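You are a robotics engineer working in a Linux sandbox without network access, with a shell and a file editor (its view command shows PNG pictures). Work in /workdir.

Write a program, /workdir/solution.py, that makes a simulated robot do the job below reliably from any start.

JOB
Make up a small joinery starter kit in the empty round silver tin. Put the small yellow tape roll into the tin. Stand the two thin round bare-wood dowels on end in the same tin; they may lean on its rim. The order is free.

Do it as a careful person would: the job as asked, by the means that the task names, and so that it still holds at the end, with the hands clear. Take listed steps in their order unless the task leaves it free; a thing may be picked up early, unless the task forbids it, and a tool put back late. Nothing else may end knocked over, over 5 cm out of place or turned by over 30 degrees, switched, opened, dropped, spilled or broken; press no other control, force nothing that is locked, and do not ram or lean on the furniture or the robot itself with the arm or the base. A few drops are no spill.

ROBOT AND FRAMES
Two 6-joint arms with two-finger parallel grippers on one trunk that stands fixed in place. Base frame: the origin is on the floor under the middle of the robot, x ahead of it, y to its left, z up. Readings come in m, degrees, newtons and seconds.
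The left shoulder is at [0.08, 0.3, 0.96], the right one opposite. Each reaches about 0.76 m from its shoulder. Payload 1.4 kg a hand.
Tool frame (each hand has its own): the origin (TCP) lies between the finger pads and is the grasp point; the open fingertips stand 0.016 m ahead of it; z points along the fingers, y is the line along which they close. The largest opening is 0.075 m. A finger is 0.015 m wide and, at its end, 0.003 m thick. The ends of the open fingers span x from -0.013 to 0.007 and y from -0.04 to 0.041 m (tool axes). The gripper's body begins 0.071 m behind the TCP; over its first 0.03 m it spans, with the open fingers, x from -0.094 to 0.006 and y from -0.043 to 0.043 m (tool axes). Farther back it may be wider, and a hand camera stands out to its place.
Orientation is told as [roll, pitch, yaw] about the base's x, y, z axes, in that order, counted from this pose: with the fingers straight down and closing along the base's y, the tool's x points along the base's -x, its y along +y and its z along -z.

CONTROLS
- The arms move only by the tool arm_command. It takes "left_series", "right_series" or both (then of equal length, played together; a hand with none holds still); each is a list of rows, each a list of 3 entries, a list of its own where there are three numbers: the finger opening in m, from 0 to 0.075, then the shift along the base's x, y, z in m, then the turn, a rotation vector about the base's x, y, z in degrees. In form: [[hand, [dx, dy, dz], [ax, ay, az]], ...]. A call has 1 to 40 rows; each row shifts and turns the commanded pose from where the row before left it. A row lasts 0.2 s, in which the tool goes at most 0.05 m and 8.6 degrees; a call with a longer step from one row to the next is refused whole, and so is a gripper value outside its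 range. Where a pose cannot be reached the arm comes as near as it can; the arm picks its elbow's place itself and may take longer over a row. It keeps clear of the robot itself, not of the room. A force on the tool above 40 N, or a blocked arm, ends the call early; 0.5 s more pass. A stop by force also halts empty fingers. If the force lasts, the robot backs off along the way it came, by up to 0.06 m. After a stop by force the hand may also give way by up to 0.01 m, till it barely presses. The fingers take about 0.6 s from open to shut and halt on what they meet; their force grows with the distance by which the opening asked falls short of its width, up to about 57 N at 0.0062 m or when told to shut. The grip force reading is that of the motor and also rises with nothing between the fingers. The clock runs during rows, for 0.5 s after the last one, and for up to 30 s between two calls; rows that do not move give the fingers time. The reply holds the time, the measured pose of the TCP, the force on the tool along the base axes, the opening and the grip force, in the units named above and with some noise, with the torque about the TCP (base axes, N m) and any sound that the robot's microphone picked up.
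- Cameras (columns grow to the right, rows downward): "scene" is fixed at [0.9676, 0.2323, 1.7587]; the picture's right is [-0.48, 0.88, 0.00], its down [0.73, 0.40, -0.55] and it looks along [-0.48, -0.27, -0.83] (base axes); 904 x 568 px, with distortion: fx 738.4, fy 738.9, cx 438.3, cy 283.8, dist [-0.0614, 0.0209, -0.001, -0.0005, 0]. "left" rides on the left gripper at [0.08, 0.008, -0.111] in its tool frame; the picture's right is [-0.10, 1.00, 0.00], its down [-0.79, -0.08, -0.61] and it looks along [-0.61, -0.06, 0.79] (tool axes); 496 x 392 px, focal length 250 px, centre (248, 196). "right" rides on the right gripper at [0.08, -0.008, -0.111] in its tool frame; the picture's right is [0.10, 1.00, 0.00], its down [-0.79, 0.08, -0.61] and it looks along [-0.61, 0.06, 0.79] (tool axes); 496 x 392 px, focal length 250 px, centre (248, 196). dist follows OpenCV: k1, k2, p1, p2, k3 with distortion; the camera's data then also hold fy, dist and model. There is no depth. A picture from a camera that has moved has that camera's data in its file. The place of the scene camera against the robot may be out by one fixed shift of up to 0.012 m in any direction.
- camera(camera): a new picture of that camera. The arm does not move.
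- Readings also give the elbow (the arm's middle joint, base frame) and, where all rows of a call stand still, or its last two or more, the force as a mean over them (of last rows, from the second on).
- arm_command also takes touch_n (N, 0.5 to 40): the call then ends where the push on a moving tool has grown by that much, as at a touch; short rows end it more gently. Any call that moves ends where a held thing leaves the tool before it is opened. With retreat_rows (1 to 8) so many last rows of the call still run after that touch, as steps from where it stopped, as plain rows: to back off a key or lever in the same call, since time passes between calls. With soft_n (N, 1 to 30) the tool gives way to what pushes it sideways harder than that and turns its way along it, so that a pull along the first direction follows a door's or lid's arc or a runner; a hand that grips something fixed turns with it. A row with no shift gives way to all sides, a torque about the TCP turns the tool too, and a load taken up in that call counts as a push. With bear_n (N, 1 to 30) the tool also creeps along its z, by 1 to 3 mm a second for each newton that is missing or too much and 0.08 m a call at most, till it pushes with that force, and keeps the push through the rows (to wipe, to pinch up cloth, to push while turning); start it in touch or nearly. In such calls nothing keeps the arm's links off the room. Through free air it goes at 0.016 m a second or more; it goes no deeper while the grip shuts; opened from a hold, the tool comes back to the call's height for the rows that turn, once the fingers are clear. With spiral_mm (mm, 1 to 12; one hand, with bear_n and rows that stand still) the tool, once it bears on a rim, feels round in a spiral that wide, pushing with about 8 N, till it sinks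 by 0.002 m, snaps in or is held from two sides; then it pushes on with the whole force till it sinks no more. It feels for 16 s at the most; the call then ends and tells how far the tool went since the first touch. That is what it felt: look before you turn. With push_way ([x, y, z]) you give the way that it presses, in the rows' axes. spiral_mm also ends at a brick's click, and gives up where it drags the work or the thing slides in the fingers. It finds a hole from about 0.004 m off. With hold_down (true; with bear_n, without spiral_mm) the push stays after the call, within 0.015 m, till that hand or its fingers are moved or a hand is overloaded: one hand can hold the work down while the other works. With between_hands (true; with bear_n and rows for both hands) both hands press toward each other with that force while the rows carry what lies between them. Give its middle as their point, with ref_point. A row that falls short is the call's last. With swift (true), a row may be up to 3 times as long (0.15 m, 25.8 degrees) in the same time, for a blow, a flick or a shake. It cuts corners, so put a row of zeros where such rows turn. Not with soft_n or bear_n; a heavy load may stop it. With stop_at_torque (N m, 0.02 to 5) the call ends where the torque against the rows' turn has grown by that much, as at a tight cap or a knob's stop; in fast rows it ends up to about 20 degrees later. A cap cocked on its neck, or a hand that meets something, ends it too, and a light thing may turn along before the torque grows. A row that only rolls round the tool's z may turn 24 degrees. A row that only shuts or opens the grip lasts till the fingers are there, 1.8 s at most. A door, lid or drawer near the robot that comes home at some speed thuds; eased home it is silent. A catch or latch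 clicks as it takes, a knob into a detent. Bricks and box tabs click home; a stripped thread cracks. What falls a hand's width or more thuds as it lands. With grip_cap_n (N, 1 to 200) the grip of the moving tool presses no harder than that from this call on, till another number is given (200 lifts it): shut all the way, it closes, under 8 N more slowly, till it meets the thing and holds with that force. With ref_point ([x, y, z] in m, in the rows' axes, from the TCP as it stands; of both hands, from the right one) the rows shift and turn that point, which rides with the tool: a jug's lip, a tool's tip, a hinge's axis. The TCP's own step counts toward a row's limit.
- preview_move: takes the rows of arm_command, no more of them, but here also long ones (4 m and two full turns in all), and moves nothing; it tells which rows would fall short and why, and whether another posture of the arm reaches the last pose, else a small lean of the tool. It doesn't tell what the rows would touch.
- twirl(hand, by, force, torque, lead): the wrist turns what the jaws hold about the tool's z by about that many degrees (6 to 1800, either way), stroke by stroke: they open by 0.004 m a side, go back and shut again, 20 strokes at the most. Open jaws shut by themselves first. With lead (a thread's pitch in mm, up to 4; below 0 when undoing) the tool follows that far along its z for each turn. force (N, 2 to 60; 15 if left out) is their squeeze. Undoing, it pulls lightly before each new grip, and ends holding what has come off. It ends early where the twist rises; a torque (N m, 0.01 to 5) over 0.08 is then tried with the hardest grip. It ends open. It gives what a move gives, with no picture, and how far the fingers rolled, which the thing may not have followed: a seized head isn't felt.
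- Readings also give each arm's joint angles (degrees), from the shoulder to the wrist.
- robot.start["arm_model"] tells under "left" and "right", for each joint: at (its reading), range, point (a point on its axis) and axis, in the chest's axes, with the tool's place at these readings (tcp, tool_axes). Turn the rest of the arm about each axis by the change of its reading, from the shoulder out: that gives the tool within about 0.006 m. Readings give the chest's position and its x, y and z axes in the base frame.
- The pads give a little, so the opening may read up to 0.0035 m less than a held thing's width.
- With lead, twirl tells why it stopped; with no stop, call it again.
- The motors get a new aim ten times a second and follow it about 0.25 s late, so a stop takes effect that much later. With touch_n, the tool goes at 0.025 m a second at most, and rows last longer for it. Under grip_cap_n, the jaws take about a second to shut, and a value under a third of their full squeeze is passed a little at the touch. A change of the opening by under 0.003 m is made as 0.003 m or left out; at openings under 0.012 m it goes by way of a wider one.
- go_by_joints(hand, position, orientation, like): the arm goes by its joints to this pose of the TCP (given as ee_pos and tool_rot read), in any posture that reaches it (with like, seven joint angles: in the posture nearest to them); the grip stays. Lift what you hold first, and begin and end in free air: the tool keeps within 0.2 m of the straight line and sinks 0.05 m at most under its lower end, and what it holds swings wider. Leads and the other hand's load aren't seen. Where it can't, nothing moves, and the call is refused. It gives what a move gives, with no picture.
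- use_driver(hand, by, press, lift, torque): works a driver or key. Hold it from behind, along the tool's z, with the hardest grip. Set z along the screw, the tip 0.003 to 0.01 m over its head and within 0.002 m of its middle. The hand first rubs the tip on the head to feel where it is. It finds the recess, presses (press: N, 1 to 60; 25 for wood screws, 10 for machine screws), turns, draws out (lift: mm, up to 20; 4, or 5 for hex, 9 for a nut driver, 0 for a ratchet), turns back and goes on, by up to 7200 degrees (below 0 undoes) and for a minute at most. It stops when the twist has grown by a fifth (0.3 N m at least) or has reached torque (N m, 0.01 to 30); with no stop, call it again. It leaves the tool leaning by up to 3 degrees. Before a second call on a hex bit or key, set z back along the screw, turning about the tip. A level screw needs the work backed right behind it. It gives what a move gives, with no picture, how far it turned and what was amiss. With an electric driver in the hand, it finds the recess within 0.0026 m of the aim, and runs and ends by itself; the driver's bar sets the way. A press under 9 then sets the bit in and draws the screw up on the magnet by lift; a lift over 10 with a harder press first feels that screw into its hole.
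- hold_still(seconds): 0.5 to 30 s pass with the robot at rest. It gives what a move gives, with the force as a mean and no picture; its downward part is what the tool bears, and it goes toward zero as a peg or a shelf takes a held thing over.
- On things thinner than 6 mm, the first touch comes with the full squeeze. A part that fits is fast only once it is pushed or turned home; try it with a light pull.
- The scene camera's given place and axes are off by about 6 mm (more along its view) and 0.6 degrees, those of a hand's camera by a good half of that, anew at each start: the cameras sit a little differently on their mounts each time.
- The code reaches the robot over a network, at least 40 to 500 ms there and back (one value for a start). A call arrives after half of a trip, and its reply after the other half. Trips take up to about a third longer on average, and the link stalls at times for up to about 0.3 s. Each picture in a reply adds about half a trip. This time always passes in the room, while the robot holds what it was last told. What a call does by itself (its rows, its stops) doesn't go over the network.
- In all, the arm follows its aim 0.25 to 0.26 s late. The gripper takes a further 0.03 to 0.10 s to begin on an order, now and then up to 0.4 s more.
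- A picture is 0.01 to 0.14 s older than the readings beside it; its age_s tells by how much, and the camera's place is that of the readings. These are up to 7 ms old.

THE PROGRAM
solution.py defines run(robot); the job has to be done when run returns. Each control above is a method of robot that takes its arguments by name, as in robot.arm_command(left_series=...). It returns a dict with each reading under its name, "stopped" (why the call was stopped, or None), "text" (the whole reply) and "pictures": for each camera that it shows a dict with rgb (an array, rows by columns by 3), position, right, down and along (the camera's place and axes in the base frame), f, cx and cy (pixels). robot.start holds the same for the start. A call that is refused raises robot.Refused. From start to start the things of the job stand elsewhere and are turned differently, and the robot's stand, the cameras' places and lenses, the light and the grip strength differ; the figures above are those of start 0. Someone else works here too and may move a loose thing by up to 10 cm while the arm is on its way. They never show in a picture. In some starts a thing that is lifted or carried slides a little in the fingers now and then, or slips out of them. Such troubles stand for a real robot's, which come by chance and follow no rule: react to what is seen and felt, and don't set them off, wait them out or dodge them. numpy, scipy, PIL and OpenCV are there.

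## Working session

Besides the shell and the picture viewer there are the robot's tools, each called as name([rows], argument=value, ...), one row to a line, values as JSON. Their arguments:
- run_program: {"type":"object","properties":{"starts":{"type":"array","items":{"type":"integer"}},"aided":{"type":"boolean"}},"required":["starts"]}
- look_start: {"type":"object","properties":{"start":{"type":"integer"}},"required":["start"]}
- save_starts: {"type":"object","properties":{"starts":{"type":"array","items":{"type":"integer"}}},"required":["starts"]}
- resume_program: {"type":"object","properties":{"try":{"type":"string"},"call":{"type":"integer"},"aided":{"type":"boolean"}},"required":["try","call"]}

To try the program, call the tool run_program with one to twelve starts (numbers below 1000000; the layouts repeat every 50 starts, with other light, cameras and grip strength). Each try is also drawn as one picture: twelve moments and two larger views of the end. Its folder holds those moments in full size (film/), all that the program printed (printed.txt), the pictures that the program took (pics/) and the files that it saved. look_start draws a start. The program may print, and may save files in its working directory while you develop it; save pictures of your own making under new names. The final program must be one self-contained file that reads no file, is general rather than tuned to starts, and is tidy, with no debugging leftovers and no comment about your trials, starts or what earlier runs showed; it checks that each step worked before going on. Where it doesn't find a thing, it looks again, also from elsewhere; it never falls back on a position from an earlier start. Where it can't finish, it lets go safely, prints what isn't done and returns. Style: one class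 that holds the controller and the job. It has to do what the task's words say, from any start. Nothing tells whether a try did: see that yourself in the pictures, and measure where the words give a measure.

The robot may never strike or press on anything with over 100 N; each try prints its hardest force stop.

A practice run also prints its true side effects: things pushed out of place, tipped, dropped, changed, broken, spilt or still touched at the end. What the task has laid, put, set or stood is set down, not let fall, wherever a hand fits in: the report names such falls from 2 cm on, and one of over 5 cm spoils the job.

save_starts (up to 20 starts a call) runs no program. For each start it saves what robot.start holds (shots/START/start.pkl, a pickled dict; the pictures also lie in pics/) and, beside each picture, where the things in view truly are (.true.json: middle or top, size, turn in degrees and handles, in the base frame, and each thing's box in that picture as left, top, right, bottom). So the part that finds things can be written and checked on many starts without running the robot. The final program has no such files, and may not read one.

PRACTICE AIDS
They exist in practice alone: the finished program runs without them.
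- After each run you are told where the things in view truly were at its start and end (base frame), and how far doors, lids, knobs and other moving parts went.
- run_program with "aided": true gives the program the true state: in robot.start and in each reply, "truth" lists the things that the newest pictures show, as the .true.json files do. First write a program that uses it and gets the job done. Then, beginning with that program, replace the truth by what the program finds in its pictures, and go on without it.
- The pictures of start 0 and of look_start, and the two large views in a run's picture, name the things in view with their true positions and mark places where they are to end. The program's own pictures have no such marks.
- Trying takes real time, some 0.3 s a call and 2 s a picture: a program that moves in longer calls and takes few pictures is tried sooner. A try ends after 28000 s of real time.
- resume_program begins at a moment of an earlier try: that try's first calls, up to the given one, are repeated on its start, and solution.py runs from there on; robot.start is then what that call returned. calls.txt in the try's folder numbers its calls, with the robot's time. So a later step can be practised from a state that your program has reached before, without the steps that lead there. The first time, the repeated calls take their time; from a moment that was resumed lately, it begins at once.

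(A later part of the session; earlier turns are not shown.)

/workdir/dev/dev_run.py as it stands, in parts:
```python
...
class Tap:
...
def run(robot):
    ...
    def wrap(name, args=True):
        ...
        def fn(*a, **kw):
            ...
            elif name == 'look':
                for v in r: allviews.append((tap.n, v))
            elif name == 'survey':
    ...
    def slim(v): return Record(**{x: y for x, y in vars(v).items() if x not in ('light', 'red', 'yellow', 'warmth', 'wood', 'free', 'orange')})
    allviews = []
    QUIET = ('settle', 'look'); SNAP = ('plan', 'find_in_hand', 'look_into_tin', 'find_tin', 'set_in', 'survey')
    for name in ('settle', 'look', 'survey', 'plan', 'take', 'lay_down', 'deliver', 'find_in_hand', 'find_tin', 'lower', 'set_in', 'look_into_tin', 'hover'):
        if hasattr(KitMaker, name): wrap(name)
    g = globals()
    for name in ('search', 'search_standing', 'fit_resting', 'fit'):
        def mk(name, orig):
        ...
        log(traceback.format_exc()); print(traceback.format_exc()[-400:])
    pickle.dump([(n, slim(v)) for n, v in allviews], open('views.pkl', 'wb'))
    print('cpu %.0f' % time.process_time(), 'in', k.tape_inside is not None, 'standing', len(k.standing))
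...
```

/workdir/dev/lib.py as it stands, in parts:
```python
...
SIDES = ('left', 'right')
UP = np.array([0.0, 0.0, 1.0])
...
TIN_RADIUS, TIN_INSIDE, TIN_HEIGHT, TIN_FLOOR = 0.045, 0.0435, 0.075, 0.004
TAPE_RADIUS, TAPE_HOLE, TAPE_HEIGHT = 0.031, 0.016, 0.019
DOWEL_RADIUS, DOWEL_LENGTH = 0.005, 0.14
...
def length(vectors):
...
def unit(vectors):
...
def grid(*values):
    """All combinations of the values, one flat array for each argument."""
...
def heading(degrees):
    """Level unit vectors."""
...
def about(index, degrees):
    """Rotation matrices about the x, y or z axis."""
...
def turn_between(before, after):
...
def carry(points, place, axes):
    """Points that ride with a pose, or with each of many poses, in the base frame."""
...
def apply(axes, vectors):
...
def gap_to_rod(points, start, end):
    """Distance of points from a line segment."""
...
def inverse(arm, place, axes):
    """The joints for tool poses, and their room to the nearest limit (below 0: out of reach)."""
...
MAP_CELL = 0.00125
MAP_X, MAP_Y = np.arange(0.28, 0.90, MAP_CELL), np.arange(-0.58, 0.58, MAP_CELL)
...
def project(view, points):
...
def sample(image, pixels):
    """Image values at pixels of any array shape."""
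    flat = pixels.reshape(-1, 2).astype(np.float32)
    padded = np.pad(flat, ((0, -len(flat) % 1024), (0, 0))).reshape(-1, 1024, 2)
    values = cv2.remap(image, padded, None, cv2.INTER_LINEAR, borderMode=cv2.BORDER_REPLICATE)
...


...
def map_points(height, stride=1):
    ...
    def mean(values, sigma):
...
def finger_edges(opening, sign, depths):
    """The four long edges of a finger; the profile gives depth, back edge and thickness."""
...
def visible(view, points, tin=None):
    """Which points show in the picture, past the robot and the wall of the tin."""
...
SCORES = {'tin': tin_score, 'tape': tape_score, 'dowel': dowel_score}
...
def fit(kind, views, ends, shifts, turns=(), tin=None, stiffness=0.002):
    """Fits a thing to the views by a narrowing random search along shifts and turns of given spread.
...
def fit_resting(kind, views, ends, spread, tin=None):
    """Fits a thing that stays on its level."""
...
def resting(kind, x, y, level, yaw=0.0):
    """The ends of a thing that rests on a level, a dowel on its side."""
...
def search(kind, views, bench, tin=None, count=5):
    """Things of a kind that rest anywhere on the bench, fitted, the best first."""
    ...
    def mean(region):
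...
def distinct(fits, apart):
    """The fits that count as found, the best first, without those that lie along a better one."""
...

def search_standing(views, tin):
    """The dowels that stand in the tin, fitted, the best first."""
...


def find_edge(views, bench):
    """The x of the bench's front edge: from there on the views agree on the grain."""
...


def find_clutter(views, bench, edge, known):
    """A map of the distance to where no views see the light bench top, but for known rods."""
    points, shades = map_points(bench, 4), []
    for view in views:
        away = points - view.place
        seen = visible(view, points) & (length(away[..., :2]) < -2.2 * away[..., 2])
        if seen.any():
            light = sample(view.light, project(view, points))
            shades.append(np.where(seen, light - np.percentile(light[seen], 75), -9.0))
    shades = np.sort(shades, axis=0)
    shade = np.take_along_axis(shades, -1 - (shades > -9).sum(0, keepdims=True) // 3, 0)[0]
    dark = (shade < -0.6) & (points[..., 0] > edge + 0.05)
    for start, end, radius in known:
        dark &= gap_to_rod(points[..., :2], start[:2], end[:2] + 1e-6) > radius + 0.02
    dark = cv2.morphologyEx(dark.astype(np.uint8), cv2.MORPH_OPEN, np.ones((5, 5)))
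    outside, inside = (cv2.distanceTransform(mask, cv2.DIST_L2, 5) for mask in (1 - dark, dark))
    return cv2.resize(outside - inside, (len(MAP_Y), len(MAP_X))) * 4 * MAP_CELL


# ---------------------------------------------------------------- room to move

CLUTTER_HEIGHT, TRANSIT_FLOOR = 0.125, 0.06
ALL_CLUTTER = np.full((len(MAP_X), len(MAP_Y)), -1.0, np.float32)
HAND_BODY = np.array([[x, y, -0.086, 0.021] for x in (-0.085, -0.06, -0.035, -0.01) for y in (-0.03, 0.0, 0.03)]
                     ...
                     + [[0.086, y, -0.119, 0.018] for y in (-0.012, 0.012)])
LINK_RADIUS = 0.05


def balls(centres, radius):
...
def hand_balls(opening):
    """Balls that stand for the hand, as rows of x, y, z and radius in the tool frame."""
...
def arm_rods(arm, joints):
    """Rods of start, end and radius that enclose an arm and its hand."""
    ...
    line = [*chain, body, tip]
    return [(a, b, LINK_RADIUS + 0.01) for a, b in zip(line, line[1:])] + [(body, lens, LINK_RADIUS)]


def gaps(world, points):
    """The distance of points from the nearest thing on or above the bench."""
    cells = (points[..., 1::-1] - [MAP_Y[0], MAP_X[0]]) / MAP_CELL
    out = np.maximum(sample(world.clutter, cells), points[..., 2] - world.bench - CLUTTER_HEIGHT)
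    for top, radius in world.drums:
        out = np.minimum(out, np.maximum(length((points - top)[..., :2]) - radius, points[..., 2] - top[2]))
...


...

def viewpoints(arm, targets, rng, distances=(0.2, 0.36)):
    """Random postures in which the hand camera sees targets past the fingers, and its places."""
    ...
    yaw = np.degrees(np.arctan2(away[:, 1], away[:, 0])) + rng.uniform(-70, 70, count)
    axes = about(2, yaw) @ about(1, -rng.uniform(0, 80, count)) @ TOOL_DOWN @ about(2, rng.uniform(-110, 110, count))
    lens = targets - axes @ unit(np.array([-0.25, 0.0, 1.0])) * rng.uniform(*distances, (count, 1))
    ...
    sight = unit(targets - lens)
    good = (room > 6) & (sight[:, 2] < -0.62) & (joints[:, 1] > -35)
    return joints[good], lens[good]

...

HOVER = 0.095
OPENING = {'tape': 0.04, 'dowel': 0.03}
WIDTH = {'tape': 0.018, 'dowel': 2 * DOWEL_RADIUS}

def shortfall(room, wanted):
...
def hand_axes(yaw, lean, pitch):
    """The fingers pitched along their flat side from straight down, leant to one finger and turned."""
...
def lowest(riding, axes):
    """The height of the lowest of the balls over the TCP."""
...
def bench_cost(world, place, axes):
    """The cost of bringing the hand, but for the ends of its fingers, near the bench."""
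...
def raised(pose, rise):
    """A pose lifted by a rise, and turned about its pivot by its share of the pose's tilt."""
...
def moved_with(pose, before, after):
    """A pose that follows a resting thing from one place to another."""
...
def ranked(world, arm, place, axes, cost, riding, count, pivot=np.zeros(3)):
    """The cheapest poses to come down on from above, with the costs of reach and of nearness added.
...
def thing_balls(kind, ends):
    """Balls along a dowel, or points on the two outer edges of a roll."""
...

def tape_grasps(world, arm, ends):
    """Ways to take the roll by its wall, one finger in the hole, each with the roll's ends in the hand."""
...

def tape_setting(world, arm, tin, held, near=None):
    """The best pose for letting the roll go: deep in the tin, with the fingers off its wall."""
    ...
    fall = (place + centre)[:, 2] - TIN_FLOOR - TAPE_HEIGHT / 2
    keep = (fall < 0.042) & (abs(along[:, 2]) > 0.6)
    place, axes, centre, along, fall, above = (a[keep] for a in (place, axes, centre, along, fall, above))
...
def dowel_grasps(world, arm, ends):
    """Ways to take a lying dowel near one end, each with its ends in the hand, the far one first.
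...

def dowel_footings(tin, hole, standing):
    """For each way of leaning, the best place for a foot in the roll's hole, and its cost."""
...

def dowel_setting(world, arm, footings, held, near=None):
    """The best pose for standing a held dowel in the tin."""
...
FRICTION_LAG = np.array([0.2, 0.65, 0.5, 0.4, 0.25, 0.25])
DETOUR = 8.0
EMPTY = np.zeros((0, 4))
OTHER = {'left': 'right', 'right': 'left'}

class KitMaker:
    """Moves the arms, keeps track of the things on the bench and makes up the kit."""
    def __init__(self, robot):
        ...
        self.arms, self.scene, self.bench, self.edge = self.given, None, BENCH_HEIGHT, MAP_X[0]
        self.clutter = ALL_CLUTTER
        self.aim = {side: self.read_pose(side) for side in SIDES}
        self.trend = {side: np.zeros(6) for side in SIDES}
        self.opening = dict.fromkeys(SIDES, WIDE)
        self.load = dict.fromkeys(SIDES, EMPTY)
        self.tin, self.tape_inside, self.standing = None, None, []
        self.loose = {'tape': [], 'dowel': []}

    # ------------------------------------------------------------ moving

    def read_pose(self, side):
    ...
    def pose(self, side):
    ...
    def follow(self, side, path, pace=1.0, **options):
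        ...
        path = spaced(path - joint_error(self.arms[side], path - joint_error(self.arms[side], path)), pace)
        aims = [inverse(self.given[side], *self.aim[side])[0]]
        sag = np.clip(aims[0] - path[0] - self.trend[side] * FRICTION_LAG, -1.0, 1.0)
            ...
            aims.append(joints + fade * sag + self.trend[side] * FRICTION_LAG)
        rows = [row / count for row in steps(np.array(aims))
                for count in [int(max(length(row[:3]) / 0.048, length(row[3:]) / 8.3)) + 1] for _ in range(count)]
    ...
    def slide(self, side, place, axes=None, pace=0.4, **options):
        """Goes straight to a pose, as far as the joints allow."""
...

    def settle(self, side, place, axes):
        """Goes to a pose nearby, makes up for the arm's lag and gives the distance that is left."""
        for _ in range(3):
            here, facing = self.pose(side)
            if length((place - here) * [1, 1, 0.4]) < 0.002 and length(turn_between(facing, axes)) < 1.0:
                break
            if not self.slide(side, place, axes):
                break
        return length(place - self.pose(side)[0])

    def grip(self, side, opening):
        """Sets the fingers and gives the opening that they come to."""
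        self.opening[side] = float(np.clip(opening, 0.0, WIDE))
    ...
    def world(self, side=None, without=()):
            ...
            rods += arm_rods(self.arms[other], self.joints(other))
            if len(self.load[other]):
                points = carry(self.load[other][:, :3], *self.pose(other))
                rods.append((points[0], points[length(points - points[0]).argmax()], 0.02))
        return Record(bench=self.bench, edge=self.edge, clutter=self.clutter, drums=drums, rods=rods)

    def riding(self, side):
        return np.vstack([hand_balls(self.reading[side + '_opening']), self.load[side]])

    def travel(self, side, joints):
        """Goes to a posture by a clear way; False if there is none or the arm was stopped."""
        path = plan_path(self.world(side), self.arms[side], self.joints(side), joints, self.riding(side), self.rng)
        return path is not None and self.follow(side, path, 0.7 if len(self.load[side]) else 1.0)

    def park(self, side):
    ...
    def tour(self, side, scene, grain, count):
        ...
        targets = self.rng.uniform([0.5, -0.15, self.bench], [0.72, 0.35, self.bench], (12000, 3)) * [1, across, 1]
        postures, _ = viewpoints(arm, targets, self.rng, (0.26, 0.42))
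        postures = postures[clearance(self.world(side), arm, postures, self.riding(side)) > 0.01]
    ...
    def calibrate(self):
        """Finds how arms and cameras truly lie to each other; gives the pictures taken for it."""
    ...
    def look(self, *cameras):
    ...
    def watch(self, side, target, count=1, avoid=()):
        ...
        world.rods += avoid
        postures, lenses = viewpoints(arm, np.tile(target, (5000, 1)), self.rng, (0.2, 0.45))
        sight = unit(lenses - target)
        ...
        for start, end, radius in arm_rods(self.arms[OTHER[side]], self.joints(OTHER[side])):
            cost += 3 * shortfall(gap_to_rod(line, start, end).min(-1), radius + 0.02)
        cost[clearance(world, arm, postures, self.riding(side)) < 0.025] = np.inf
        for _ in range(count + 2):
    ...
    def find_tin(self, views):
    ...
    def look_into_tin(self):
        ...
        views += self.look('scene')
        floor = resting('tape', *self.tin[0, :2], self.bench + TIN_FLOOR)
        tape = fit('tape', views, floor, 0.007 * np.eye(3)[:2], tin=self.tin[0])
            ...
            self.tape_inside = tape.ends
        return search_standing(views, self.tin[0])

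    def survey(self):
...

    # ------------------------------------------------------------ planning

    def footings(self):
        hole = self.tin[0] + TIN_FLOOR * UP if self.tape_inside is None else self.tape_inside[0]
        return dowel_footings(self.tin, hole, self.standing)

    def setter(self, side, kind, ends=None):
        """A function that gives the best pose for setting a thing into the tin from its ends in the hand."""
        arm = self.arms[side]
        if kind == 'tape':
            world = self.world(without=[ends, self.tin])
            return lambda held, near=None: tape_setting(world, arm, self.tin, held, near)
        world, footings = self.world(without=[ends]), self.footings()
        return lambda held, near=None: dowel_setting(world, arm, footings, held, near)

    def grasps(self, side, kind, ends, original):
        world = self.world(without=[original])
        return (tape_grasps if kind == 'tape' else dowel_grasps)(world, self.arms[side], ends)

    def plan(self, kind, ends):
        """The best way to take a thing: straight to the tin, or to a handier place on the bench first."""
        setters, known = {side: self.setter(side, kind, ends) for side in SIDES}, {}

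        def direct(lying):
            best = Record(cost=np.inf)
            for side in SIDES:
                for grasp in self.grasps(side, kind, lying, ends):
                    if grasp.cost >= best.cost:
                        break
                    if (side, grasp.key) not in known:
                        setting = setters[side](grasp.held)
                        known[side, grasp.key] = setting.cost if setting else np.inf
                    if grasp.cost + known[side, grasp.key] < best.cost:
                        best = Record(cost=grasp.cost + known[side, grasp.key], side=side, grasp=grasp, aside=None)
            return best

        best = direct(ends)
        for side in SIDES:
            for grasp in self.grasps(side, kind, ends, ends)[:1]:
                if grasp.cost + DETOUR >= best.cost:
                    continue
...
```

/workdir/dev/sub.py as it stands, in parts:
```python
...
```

```bash
cd /workdir/dev; cp -r parts parts_v1; python - <<'E'
from sub import *
p='parts/40_find.py'
between(p,'def search_standing','def find_edge','''def best_fits(kind, views, trials, tin, count=1):
    """The best of many trial ends, and the best that lie apart from these, each fitted freely."""
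    values, found = np.concatenate([SCORES[kind](views, part, tin) for part in np.array_split(trials, 8)]), []
    for _ in range(count):
        found.append(fit(kind, views, trials[values.argmax()], 0.002 * np.eye(3), 2.5 * np.eye(3), tin, 0.01))
        values[gap_to_rod(0.3 * trials[:, 0] + 0.7 * trials[:, 1], *found[-1].ends) < 0.009] = -1
    return distinct(found, 0.007)


def search_standing(views, tin):
    """The dowels that stand in the tin, the best first."""
    radius, bearing, yaw, lean = grid([0.006, 0.016, 0.03], np.arange(0.0, 360, 40), np.arange(0.0, 360, 4), [0.93, 1.0])
    feet = tin + TIN_FLOOR * UP + radius[:, None] * heading(bearing)
    rims = tin + TIN_HEIGHT * UP + heading(yaw) * (TIN_INSIDE - DOWEL_RADIUS) * lean[:, None]
    found = best_fits('dowel', views, np.stack([feet, feet + DOWEL_LENGTH * unit(rims - feet)], 1), tin, 4)
    return [one for one in found if length((one.ends[0] - tin)[:2]) < TIN_INSIDE]


def search_inside(views, tin):
    """The roll in the tin, flat or leaning, in a list that is empty if it is not there."""
    flat = fit_resting('tape', views, resting('tape', *tin[:2], tin[2] + TIN_FLOOR), 0.007, tin)
    x, y, tilt, yaw = grid(*[np.arange(-0.024, 0.025, 0.006)] * 2, [30.0, 50, 70, 90], np.arange(0.0, 360, 15))
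    axes = about(2, yaw) @ about(1, tilt) @ UP
    middle = tin + np.stack([x, y, TIN_FLOOR + TAPE_RADIUS * length(axes[:, :2]) + TAPE_HEIGHT / 2 * axes[:, 2]], -1)
    trials = middle[:, None] + axes[:, None] * [[-TAPE_HEIGHT / 2], [TAPE_HEIGHT / 2]]
    leaning = best_fits('tape', views, trials[np.hypot(x, y) < 0.025], tin)
    return [one for one in leaning if one.score > flat.score + 0.08] or distinct([flat], 0.0)


def search_gripped(views, place, axes, tin):
    """A dowel that may have swung round or slid in the fingers, its far end first, in a list or not."""
    angle, far, depth = grid(np.arange(-110.0, 111, 2.5), np.arange(0.07, 0.139, 0.005), [0.002, 0.007, 0.012])
    along = about(1, angle) @ UP
    trials = depth[:, None, None] * UP + along[:, None] * np.stack([far, far - DOWEL_LENGTH], 1)[..., None]
    return best_fits('dowel', views, carry(trials.reshape(-1, 3), place, axes).reshape(-1, 2, 3), tin)


''')
s=open(p).read()
s=s[:s.index('def find_clutter')]+'''def find_clutter(views, bench, edge, known):
    """Maps of the distance to bulky things and to any things that hide the light bench top, but for known rods."""
    points, shades = map_points(bench, 2), []
    for view in views:
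        away = points - view.place
        seen = visible(view, points) & (length(away[..., :2]) < -2.2 * away[..., 2])
        if seen.any():
            light = sample(view.light, project(view, points))
            shades.append(np.where(seen, light - np.percentile(light[seen], 75), -9.0))
    shades = np.sort(shades, axis=0)
    shade = np.take_along_axis(shades, -1 - (shades > -9).sum(0, keepdims=True) // 3, 0)[0]
    dark = (shade < -0.5) & (points[..., 0] > edge + 0.02)
    for start, end, radius in known:
        dark &= gap_to_rod(points[..., :2], start[:2], end[:2] + 1e-6) > radius + 0.02
    maps = []
    for size in (11, 2):
        mask = cv2.morphologyEx(dark.astype(np.uint8), cv2.MORPH_OPEN, np.ones((size, size)))
        outside, inside = (cv2.distanceTransform(part, cv2.DIST_L2, 5) for part in (1 - mask, mask))
        maps.append(cv2.resize(outside - inside, (len(MAP_Y), len(MAP_X))) * 2 * MAP_CELL)
    return maps


'''
open(p,'w').write(s)

p='parts/50_plan.py'
sub(p,[
("return [(a, b, LINK_RADIUS + 0.01) for a, b in zip(line, line[1:])] + [(body, lens, LINK_RADIUS)]",
 "return [(a, b, LINK_RADIUS + ARM_MARGIN) for a, b in [*zip(line, line[1:]), (body, lens)]]"),
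("LINK_RADIUS = 0.05\n","LINK_RADIUS, ARM_MARGIN = 0.05, 0.035\n"),
('''def gaps(world, points):
    """The distance of points from the nearest thing on or above the bench."""
    cells = (points[..., 1::-1] - [MAP_Y[0], MAP_X[0]]) / MAP_CELL
    out = np.maximum(sample(world.clutter, cells), points[..., 2] - world.bench - CLUTTER_HEIGHT)
''','''def read_map(image, points):
    return sample(image, (points[..., 1::-1] - [MAP_Y[0], MAP_X[0]]) / MAP_CELL)


def gaps(world, points):
    """The distance of points from the nearest thing on or above the bench."""
    out = np.maximum(read_map(world.clutter, points), points[..., 2] - world.bench - CLUTTER_HEIGHT)
'''),
("def viewpoints(arm, targets, rng, distances=(0.2, 0.36)):","def viewpoints(arm, targets, rng, distances):"),
("(sight[:, 2] < -0.62)","(sight[:, 2] < -steep)"),
("def viewpoints(arm, targets, rng, distances):","def viewpoints(arm, targets, rng, distances, steep):"),
("-rng.uniform(0, 80, count)","-rng.uniform(0, 90, count)"),
])
sub('parts/30_calib.py',[("    padded = np.pad(flat, ((0, -len(flat) % 1024), (0, 0)))","    padded = np.pad(flat, ((0, 1024 - len(flat) % 1024), (0, 0)))")])

p='parts/55_grasp.py'
sub(p,[
("OPENING = {'tape': 0.04, 'dowel': 0.03}\nWIDTH = {'tape': 0.018, 'dowel': 2 * DOWEL_RADIUS}",
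 "OPENING = {'tin': 0.03, 'tape': 0.04, 'dowel': 0.03}\nWIDTH = {'tin': TIN_RADIUS - TIN_INSIDE, 'tape': 0.018, 'dowel': 2 * DOWEL_RADIUS}"),
])
between(p,'def tape_grasps','def tape_setting','''def wall_grasps(kind, world, arm, ends):
    """Ways to take the roll or the tin by its wall, one finger inside, each with the thing's ends in the hand."""
    wall, depth, leans = {'tape': ((TAPE_RADIUS + TAPE_HOLE - 0.003) / 2, 0.014, [-14.0, -7, 0, 7, 14]),
                          'tin': ((TIN_RADIUS + TIN_INSIDE) / 2, 0.02, [0.0])}[kind]
    yaw, lean, pitch, inner = grid(np.arange(0.0, 360, 10), leans, [0.0, 11, 22, 32, 41, 49], [-1, 1])
    tips = balls([finger_edges(WIDTH[kind], sign, np.linspace(0.016, -0.014, 16)) for sign in (-1, 1)], 0.0)
    axes = hand_axes(0 * yaw, lean, pitch)
    points, low = tips[:, :3] @ np.swapaxes(axes, 1, 2), lowest(tips, axes)
    sunk = np.ma.array(points, mask=np.repeat(points[..., 2:] > low[:, None, None] + depth, 3, -1))
    middle = np.array((sunk.min(1) + sunk.max(1)) / 2)
    place = ends[1] + apply(about(2, yaw), inner[:, None] * [0, wall, 0] - middle * [1, 1, 0]) - (depth + low)[:, None] * UP
    cost = ((pitch - 22) / 18) ** 2 + (lean / 8) ** 2
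    grasps = ranked(world, arm, place, about(2, yaw) @ axes, cost, hand_balls(OPENING[kind]), 400)
    for grasp in grasps:
        k = grasp.index
        along = unit(UP @ grasp.axes * [1, 0, 1]) * length(ends[1] - ends[0])
        centre = (ends.mean(0) - grasp.place) @ grasp.axes * [1, 0, 1] - [0, inner[k] * wall, 0]
        grasp.key, grasp.held = (inner[k], pitch[k]), centre + np.array([[-0.5], [0.5]]) * along
    return grasps


''')
sub(p,[("keep = (fall < 0.042)","keep = (fall < 0.035)")])
between(p,'def dowel_footings','def dowel_setting','''def gap_to_roll(points, ends):
    """The distance of points from the ring of a roll."""
    away, axis = points - ends.mean(0), unit(ends[1] - ends[0])
    radius = length(np.cross(away, axis))
    return np.maximum(abs(away @ axis) - TAPE_HEIGHT / 2, np.maximum(radius - TAPE_RADIUS, TAPE_HOLE - radius))


def dowel_footings(tin, roll, standing):
    """For each way of leaning, the best place for a foot on the floor of the tin, and its cost."""
    def room(points):
        wall = np.maximum(TIN_INSIDE - length((points - tin[0])[..., :2]), points[..., 2] - tin[1, 2] - 0.003)
        return wall - DOWEL_RADIUS, (wall if roll is None else gap_to_roll(points, roll)) - DOWEL_RADIUS

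    lean, yaw = grid([7.0, 14, 21, 27], np.arange(0.0, 360, 15))
    frames = about(2, yaw) @ about(1, lean)
    feet = tin[0] + np.stack(grid(*[np.arange(-0.036, 0.037, 0.003)] * 2, [TIN_FLOOR]), -1)
    entry = np.min(room(feet[:, None] + np.linspace(0, 0.06, 13)[:, None] * UP), (0, 2))
    best = np.argsort(-entry)[:36]
    feet, entry = feet[best], entry[best]
    rods = feet[:, None] + frames[:, None, None, :, 2] * np.linspace(0, DOWEL_LENGTH, 29)[:, None]
    swept = rods[..., ::2, None, :] + np.linspace(0, 0.1, 17)[:, None] * UP
    rim, side = room(rods)[0].min(-1), room(swept)[1].min((-1, -2))
    cost = 4 * shortfall(entry, 0.008) + shortfall(side, 0.004) + 2 * shortfall(rim, 0.006) + rim / 0.02
    for other in standing:
        cost = cost + 2 * shortfall(gap_to_rod(swept, *other).min((-1, -2)) - 2 * DOWEL_RADIUS, 0.005)
    return Record(frames=frames, feet=feet[cost.argmin(-1)], cost=cost.min(-1))


''')
s=open(p).read().rstrip('\n')+'''


def bench_spots(world, arm, kind, held, litter, rng):
    """Poses for laying a held thing on the free bench, as flat as the hand allows."""
    thing, hand = thing_balls(kind, held), hand_balls(OPENING[kind])
    lean, pitch = grid(np.arange(-21.0, 22, 7), np.arange(-24.0, 73, 2))
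    axes = hand_axes(0 * lean, lean, pitch)
    height = -np.minimum(lowest(thing, axes), lowest(hand_balls(WIDTH[kind]), axes))
    fall = height + axes[:, 2] @ held.mean(0) - (TAPE_HEIGHT / 2 if kind == 'tape' else DOWEL_RADIUS)
    cost = fall / 0.004 + abs(lean) / 20 + bench_cost(world, (world.bench + height)[:, None] * UP, axes)
    pick = rng.choice(np.argsort(cost)[:4], 1500)
    axes = about(2, rng.uniform(-180, 180, 1500)) @ axes[pick]
    middle = rng.uniform([world.edge + 0.05, -0.36, 0], [world.edge + 0.2, 0.36, 0], (1500, 3))
    place = (middle - axes @ held.mean(0)) * [1, 1, 0] + (world.bench + height[pick])[:, None] * UP
    points = carry(thing[:, :3], place, axes)
    free = (points[..., 0].min(-1) > world.edge + 0.03) & (read_map(litter, points).min(-1) > 0.03)
    spots = ranked(world, arm, place, axes, np.where(free, cost[pick] - cost.min(), np.inf), np.vstack([hand, thing]), 300)
    return sorted(spots, key=lambda spot: max(spot.cost, 1.0) + rng.uniform())


def handier_place(world, arm, tin, litter, rng):
    """A place near the tin, with a free way to it, where an arm reaches well down into it."""
    goals = rng.uniform([world.edge + 0.065, -0.35, tin[2]], [tin[0], 0.35, tin[2]], (3000, 3))
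    way = np.linspace(tin, goals, 16)
    room = np.minimum(gaps(world, way), read_map(litter, way)) - TIN_RADIUS
    beyond = np.clip(length((goals - arm.base)[:, :2]) - EASY_REACH + 0.05, 0, None)
    cost = (beyond / 0.03) ** 2 + 6 * shortfall(room[-1], 0.07) + length(goals - tin) / 0.1
    return goals[np.argmin(cost + 1e3 * np.clip(np.minimum(room[0], 0.015) - room.min(0), 0, None))]


'''
s=s.replace("HOVER = 0.095\n","HOVER, EASY_REACH = 0.095, 0.58\n")
open(p,'w').write(s)

p='parts/60_class.py'
between(p,"        aims = [inverse(self.given[side], *self.aim[side])[0]]","        rows = [row / count",'''        aims, trend, mark = [inverse(self.given[side], *self.aim[side])[0]], self.trend[side], path[0]
        excess = np.clip(aims[0] - path[0] - trend * FRICTION_LAG, -1.0, 1.0)
        for joints in path[1:]:
            moved = abs(joints - mark) > 0.1
            excess = np.where(moved & (np.sign(joints - mark) != trend), 0.0, excess)
            trend, mark = np.where(moved, np.sign(joints - mark), trend), np.where(moved, joints, mark)
            aims.append(joints + trend * FRICTION_LAG + excess * np.exp(-abs(joints - path[0]) / 4))
        self.trend[side] = trend
''')
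between(p,"    def settle(","    def grip(",'''    def settle(self, side, place, axes):
        """Goes to a pose nearby, more exactly sideways than in height; False if something holds the hand off."""
        for tries in range(4):
            here, facing = self.pose(side)
            miss = length((place - here) * [1, 1, 0.3])
            if miss < 0.002 + 0.0005 * tries and length(turn_between(facing, axes)) < 1.5:
                break
            if tries == 3 or not self.slide(side, place, axes):
                break
        return length((place - self.pose(side)[0]) * [1, 1, 0.5]) < 0.007

''')
between(p,"            if len(self.load[other]):","        return Record(bench",'''            if self.held[other]:
                rods.append((*carry(self.held[other].ends, *self.pose(other)), 0.04))
''')
sub(p,[
("EMPTY = np.zeros((0, 4))\n",""),
("        self.load = dict.fromkeys(SIDES, EMPTY)\n","        self.held = dict.fromkeys(SIDES)\n"),
("        self.clutter = ALL_CLUTTER\n","        self.clutter = self.litter = ALL_CLUTTER\n"),
("self.tin, self.tape_inside, self.standing = None, None, []","self.tin, self.tin_home, self.tape_inside, self.standing = None, None, None, []"),
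("        return np.vstack([hand_balls(self.reading[side + '_opening']), self.load[side]])",
 "        hand, held = hand_balls(self.reading[side + '_opening']), self.held[side]\n        return np.vstack([hand, thing_balls(held.kind, held.ends)]) if held else hand"),
("0.7 if len(self.load[side]) else 1.0","0.7 if self.held[side] else 1.0"),
("viewpoints(arm, targets, self.rng, (0.26, 0.42))","viewpoints(arm, targets, self.rng, (0.26, 0.42), 0.62)"),
("viewpoints(arm, np.tile(target, (5000, 1)), self.rng, (0.2, 0.45))","viewpoints(arm, np.tile(target, (6000, 1)), self.rng, (0.2, 0.55), 0.25)"),
("radius + 0.02)\n","radius)\n"),
])
between(p,"        floor = resting('tape'","        return search_standing",'''        for tape in search_inside(views, self.tin[0]):
            self.tape_inside = tape.ends
''')
s=open(p).read()
s=s[:s.index("    # ------------------------------------------------------------ planning")]+'''    # ------------------------------------------------------------ planning

    def setter(self, side, kind, ends=None):
        """A function that gives the best pose for setting a thing into the tin from its ends in the hand."""
        arm = self.arms[side]
        if kind == 'tape':
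            world = self.world(without=[ends, self.tin])
            return lambda held, near=None: tape_setting(world, arm, self.tin, held, near)
        world, footings = self.world(without=[ends]), dowel_footings(self.tin, self.tape_inside, self.standing)
        return lambda held, near=None: dowel_setting(world, arm, footings, held, near)

    def grasps(self, side, kind, ends, original):
        """Ways to take a thing, the best first; after misses, chance has a part in their order."""
        world, arm = self.world(without=[original]), self.arms[side]
        grasps = dowel_grasps(world, arm, ends) if kind == 'dowel' else wall_grasps(kind, world, arm, ends)
        for grasp in grasps:
            grasp.cost += self.rng.uniform(0, 2 * max(self.misses - 1, 0))
        return sorted(grasps, key=lambda grasp: grasp.cost)

    def spots(self, side, kind, held, original=None):
        return bench_spots(self.world(without=[original]), self.arms[side], kind, held, self.litter, self.rng)

    def plan(self, kind, ends):
        """The best way to take a thing: straight to the tin, or to a handier place on the bench first."""
        setters, known = {side: self.setter(side, kind, ends) for side in SIDES}, {}

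        def direct(lying):
            best = Record(cost=np.inf)
            for side in SIDES:
                for grasp in self.grasps(side, kind, lying, ends):
                    if grasp.cost >= best.cost:
                        break
                    if (side, grasp.key) not in known:
                        setting = setters[side](grasp.held)
                        known[side, grasp.key] = setting.cost if setting else np.inf
                    if grasp.cost + known[side, grasp.key] < best.cost:
                        best = Record(cost=grasp.cost + known[side, grasp.key], side=side, grasp=grasp, aside=None)
            return best

        best = direct(ends)
        for side in SIDES:
            for grasp in self.grasps(side, kind, ends, ends)[:1]:
                if grasp.cost + DETOUR >= best.cost:
                    continue
                for spot in self.spots(side, kind, grasp.held, ends)[:30]:
                    cost = grasp.cost + DETOUR + spot.cost + direct(carry(grasp.held, spot.place, spot.axes)).cost
                    if cost < best.cost:
                        best = Record(cost=cost, side=side, grasp=grasp, aside=spot)
        best.kind, best.ends = kind, ends
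        return best

    # ------------------------------------------------------------ handling

    def hover(self, side, pose):
        self.park(OTHER[side])
        return self.travel(side, inverse(self.arms[side], *raised(pose, HOVER))[0])

    def lower(self, side, pose, rises, press=0.0):
        """Comes down to a pose in stages; False if something holds the hand up."""
        if not all(self.settle(side, *raised(pose, rise)) for rise in rises):
            return False
        for _ in range(3):
            self.slide(side, pose.place - press * UP, pose.axes, pace=0.2)
            short = self.pose(side)[0][2] - pose.place[2]
            if not 0.004 - press / 2 < short < 0.013:
                break
        return short < 0.007

    def lift(self, side, pose, rises=(0.03, HOVER)):
        for rise in rises:
            if self.pose(side)[0][2] < raised(pose, rise)[0][2]:
                self.slide(side, *raised(pose, rise))

    def holds(self, side):
        """Whether the fingers still have something between them."""
        if self.reading[side + '_opening'] < 0.004:
            self.held[side] = None
        return self.held[side] is not None

    def release(self, side, opening):
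        self.grip(side, opening)
        self.held[side] = None

    def approach(self, side, kind, grasp):
        """Brings the open hand over a grasp and gives its view; None if it is not there or the tin was moved."""
        self.grip(side, OPENING[kind])
        if not self.hover(side, grasp):
            return None
        tin, views = self.tin, self.look('scene', side)
        return None if self.find_tin(views) and length(self.tin[0] - tin[0]) > 0.01 else views[-1:]

    def take(self, side, kind, ends, grasp):
        """Grips a thing, checking its place twice on the way down, and lifts it."""
        views, seen = self.approach(side, kind, grasp), ends
        for high in (True, False):
            now = views and fit_resting(kind, views, seen, 0.003, self.tin[0])
            if not now or not now.found or length(now.ends - seen).max() > 0.012:
                break
            grasp, seen = moved_with(grasp, seen, now.ends), now.ends
            if high:
                views = self.settle(side, *raised(grasp, 0.03)) and self.look(side)
            elif self.lower(side, grasp, [0.03], press=0.003 if kind == 'dowel' else 0.0):
                if abs(self.grip(side, 0.0) - WIDTH[kind]) < 0.4 * WIDTH[kind]:
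                    self.held[side] = Record(kind=kind, ends=grasp.held)
                    self.loose[kind] = [other for other in self.loose[kind] if other is not ends]
                else:
                    self.grip(side, OPENING[kind])
        if views is not None:
            self.lift(side, grasp)
        return self.holds(side)

    def lay_down(self, side, wanted=None):
        """Sets what the hand holds on the bench, at the wanted spot or at another, and lets go."""
        if not self.holds(side):
            return
        kind = self.held[side].kind
        for spot in [wanted] * bool(wanted) + self.spots(side, kind, self.held[side].ends)[:4]:
            if self.holds(side) and self.hover(side, spot):
                if self.lower(side, spot, [0.03], press=0.001):
                    self.release(side, OPENING[kind])
                self.lift(side, spot)
        if self.holds(side):
            raise RuntimeError(f'the {kind} could not be set down')

    def shift_tin(self, goal):
        """Takes the tin by its rim and moves it to a goal, unturned and just clear of the bench."""
        options, tin = [], self.tin
        for side in SIDES:
            grasps = self.grasps(side, 'tin', tin, tin)
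            if grasps:
                place, axes, cost = (np.array([getattr(one, key) for one in grasps]) for key in ('place', 'axes', 'cost'))
                options += [(end, side, grasps[end.index]) for end in ranked(
                    self.world(without=[tin]), self.arms[side], place + goal - tin[0], axes, cost, hand_balls(0.03), 100)]
        if not options:
            return
        end, side, grasp = min(options, key=lambda option: option[0].cost)
        if not self.approach(side, 'tin', grasp):
            return
        grasp = moved_with(grasp, tin, self.tin)
        if not self.lower(side, grasp, [0.035]) or self.grip(side, 0.0) > 0.008:
            end = grasp
        else:
            self.slide(side, grasp.place + 0.01 * UP, grasp.axes, pace=0.2)
            self.slide(side, end.place + 0.01 * UP, end.axes, pace=0.25)
            self.lower(side, end, [], press=0.002)
        self.grip(side, 0.02)
        self.lift(side, end, (0.035, HOVER))

    def find_in_hand(self, side, views):
        """Updates how a thing lies in the fingers; False if the pictures do not show it."""
        held, (place, axes) = self.held[side], self.pose(side)
        shifts, turns = axes.T * [[0.004], [0.002], [0.004]], axes.T * [[1.0], [4.0], [1.0]]
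        fits = [fit(held.kind, views, carry(held.ends, place, axes), k * shifts, k * turns, self.tin[0], 0.04) for k in (1, 4)]
        if held.kind == 'dowel':
            fits += search_gripped(views, place, axes, self.tin[0])
        best = max(fits, key=lambda one: one.score + 0.15 * (one is fits[0] and one.found))
        if best.found:
            held.ends = (best.ends - place) @ axes
        return best.found

    def deliver(self, side):
        """Brings a held thing over the tin, looks at both and sets it in, unless it finds no way to."""
        held, near = self.held[side], None
        for _ in range(5):
            setting = self.holds(side) and self.setter(side, held.kind)(held.ends, near)
            if not setting:
                return
            if not self.hover(side, setting):
                continue
            place, near = self.pose(side)
            target = (carry(held.ends, place, near).mean(0) + self.tin[1]) / 2
            lowered = arm_rods(self.arms[side], inverse(self.arms[side], setting.place, setting.axes)[0])
            views = self.watch(OTHER[side], target, 2, lowered) + self.look('scene', *[side] * (held.kind == 'tape'))
            if not (self.holds(side) and self.find_tin(views) and self.find_in_hand(side, views)):
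                continue
            setting = self.setter(side, held.kind)(held.ends, near)
            if setting:
                above = raised(setting, HOVER)
                if length(above[0] - place) < 0.04 and length(turn_between(near, above[1])) < 20:
                    self.set_in(side, setting)

    def stands(self, side):
        """Whether the pictures show the foot of the held dowel on the floor of the tin."""
        views = self.look('scene', OTHER[side])
        if not (self.find_in_hand(side, views) or self.find_in_hand(side, views + self.watch(OTHER[side], self.tin[1], 2))):
            return False
        foot = carry(self.held[side].ends, *self.pose(side))[0] - self.tin[0]
        return foot[2] < TIN_FLOOR + 0.012 and length(foot[:2]) < TIN_INSIDE

    def set_in(self, side, setting):
        """Lowers a thing into the tin and lets go only if it is down there."""
        kind = self.held[side].kind
        if self.lower(side, setting, [HOVER, 0.06, 0.03]) and self.holds(side) and (kind == 'tape' or self.stands(side)):
            self.release(side, self.reading[side + '_opening'] + (0.008 if kind == 'tape' else 0.016))
        self.lift(side, setting, (0.03, 0.06, HOVER))

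    # ------------------------------------------------------------ the job

    def get_ready(self):
        views = self.calibrate()
        self.edge = find_edge(views, self.bench)
        self.survey()
        known = [(*ends, radius) for things, radius in
                 [([self.tin], TIN_RADIUS), (self.loose['tape'], TAPE_RADIUS), (self.loose['dowel'], DOWEL_RADIUS)]
                 for ends in things]
        self.clutter, self.litter = find_clutter(views, self.bench, self.edge, known)

    def tin_goal(self):
        """Where the tin should go now: nearer for the roll if it is hard to reach into, and back after that."""
        if not self.loose['tape']:
            if self.tin_home is not None and length(self.tin[0] - self.tin_home) < 0.015:
                self.tin_home = None
            return self.tin_home
        arm = min(self.arms.values(), key=lambda arm: length(self.loose['tape'][0][0] - arm.base))
        if length((self.tin[0] - arm.base)[:2]) < EASY_REACH:
            return None
        goal = handier_place(self.world(without=[self.tin]), arm, self.tin[0], self.litter, self.rng)
        if length(goal - self.tin[0]) < 0.025:
            return None
        self.tin_home = self.tin[0] if self.tin_home is None else self.tin_home
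        return goal

    def move_next(self):
        """Brings the roll or else a dowel to the tin, or a step nearer to it."""
        kind = 'tape' if self.loose['tape'] else 'dowel'
        plan = min([self.plan(kind, ends) for ends in self.loose[kind]], key=lambda plan: plan.cost)
        if not np.isfinite(plan.cost):
            self.misses += 1
        elif self.take(plan.side, kind, plan.ends, plan.grasp):
            if not plan.aside:
                self.deliver(plan.side)
            self.misses = self.misses + 1 if self.holds(plan.side) and not plan.aside else 0
            self.lay_down(plan.side, plan.aside)
        else:
            self.misses += 1

    def work(self):
        """Goes step by step, with a new look at all things after each."""
        tin_moves = 0
        for _ in range(16):
            goal = self.tin_goal() if tin_moves < (3 if self.loose['tape'] else 6) else None
            if goal is not None:
                tin_moves += 1
                self.shift_tin(goal)
            elif (self.loose['tape'] or self.loose['dowel']) and self.misses < 6:
                self.move_next()
            else:
                return
            self.survey()

    def make_kit(self):
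        try:
            self.get_ready()
            self.work()
        except RuntimeError as error:
            print('Stopped:', error)
        for side in SIDES:
            self.park(side)
        if self.tape_inside is None:
            print('Not done: the tape roll is not in the tin.')
        if len(self.standing) < 2:
            print(f'Not done: {len(self.standing)} of the 2 dowels stand in the tin.')


def run(robot):
    KitMaker(robot).make_kit()
'''
s=s.replace("        self.loose = {'tape': [], 'dowel': []}\n\n","        self.loose = {'tape': [], 'dowel': []}\n        self.misses = 0\n\n",1)
open(p,'w').write(s)
sub('dev_run.py',[("allviews.append((tap.n, v))","allviews.append((tap.n, slim(v)))"),("[(n, slim(v)) for n, v in allviews]","allviews"),
("'look_into_tin', 'hover')","'look_into_tin', 'hover', 'shift_tin', 'tin_goal', 'stands')"),
("SNAP = ('plan', 'find_in_hand', 'look_into_tin', 'find_tin', 'set_in', 'survey')","SNAP = ('plan', 'find_in_hand', 'look_into_tin', 'set_in', 'survey', 'tin_goal')"),
("('search', 'search_standing', 'fit_resting', 'fit')","('search', 'search_standing', 'search_inside', 'search_gripped', 'fit_resting', 'fit')")])
E
./build.sh dev_run.py; cat > t18.py <<'E'
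from st import *
import lib
ims=[]
for s in (0,1,3,6,16):
    k,views=load('005_start%d'%s)
    k.edge=find_edge(views,k.bench)
    tin=search('tin',views,k.bench)[0].ends
    known=[(*tin,TIN_RADIUS)]+[(*o.ends,r) for kind,r in(('tape',TAPE_RADIUS),('dowel',DOWEL_RADIUS)) for o in search(kind,views,k.bench,tin[0])]
    t=time.time();c,l=find_clutter(views,k.bench,k.edge,known);print(s,k.edge,len(known),time.time()-t)
    im=sample(views[0].rgb,project(views[0],map_points(k.bench)))[...,::-1].copy()
    im[l<=0]=im[l<=0]//2+np.uint8([0,120,0]);im[c<=0]=im[c<=0]//2+np.uint8([0,0,120])
    ims.append(im)
mont(ims,'m.png',2,.7)
E
OMP_NUM_THREADS=1 python t18.py
```

```text
0 0.5287499999999947 4 0.4008030891418457
1 0.38249999999999784 4 0.37067198753356934
3 0.5199999999999949 4 0.4018244743347168
6 0.3149999999999993 4 0.307112455368042
16 0.376249999999998 4 0.48865365982055664
```

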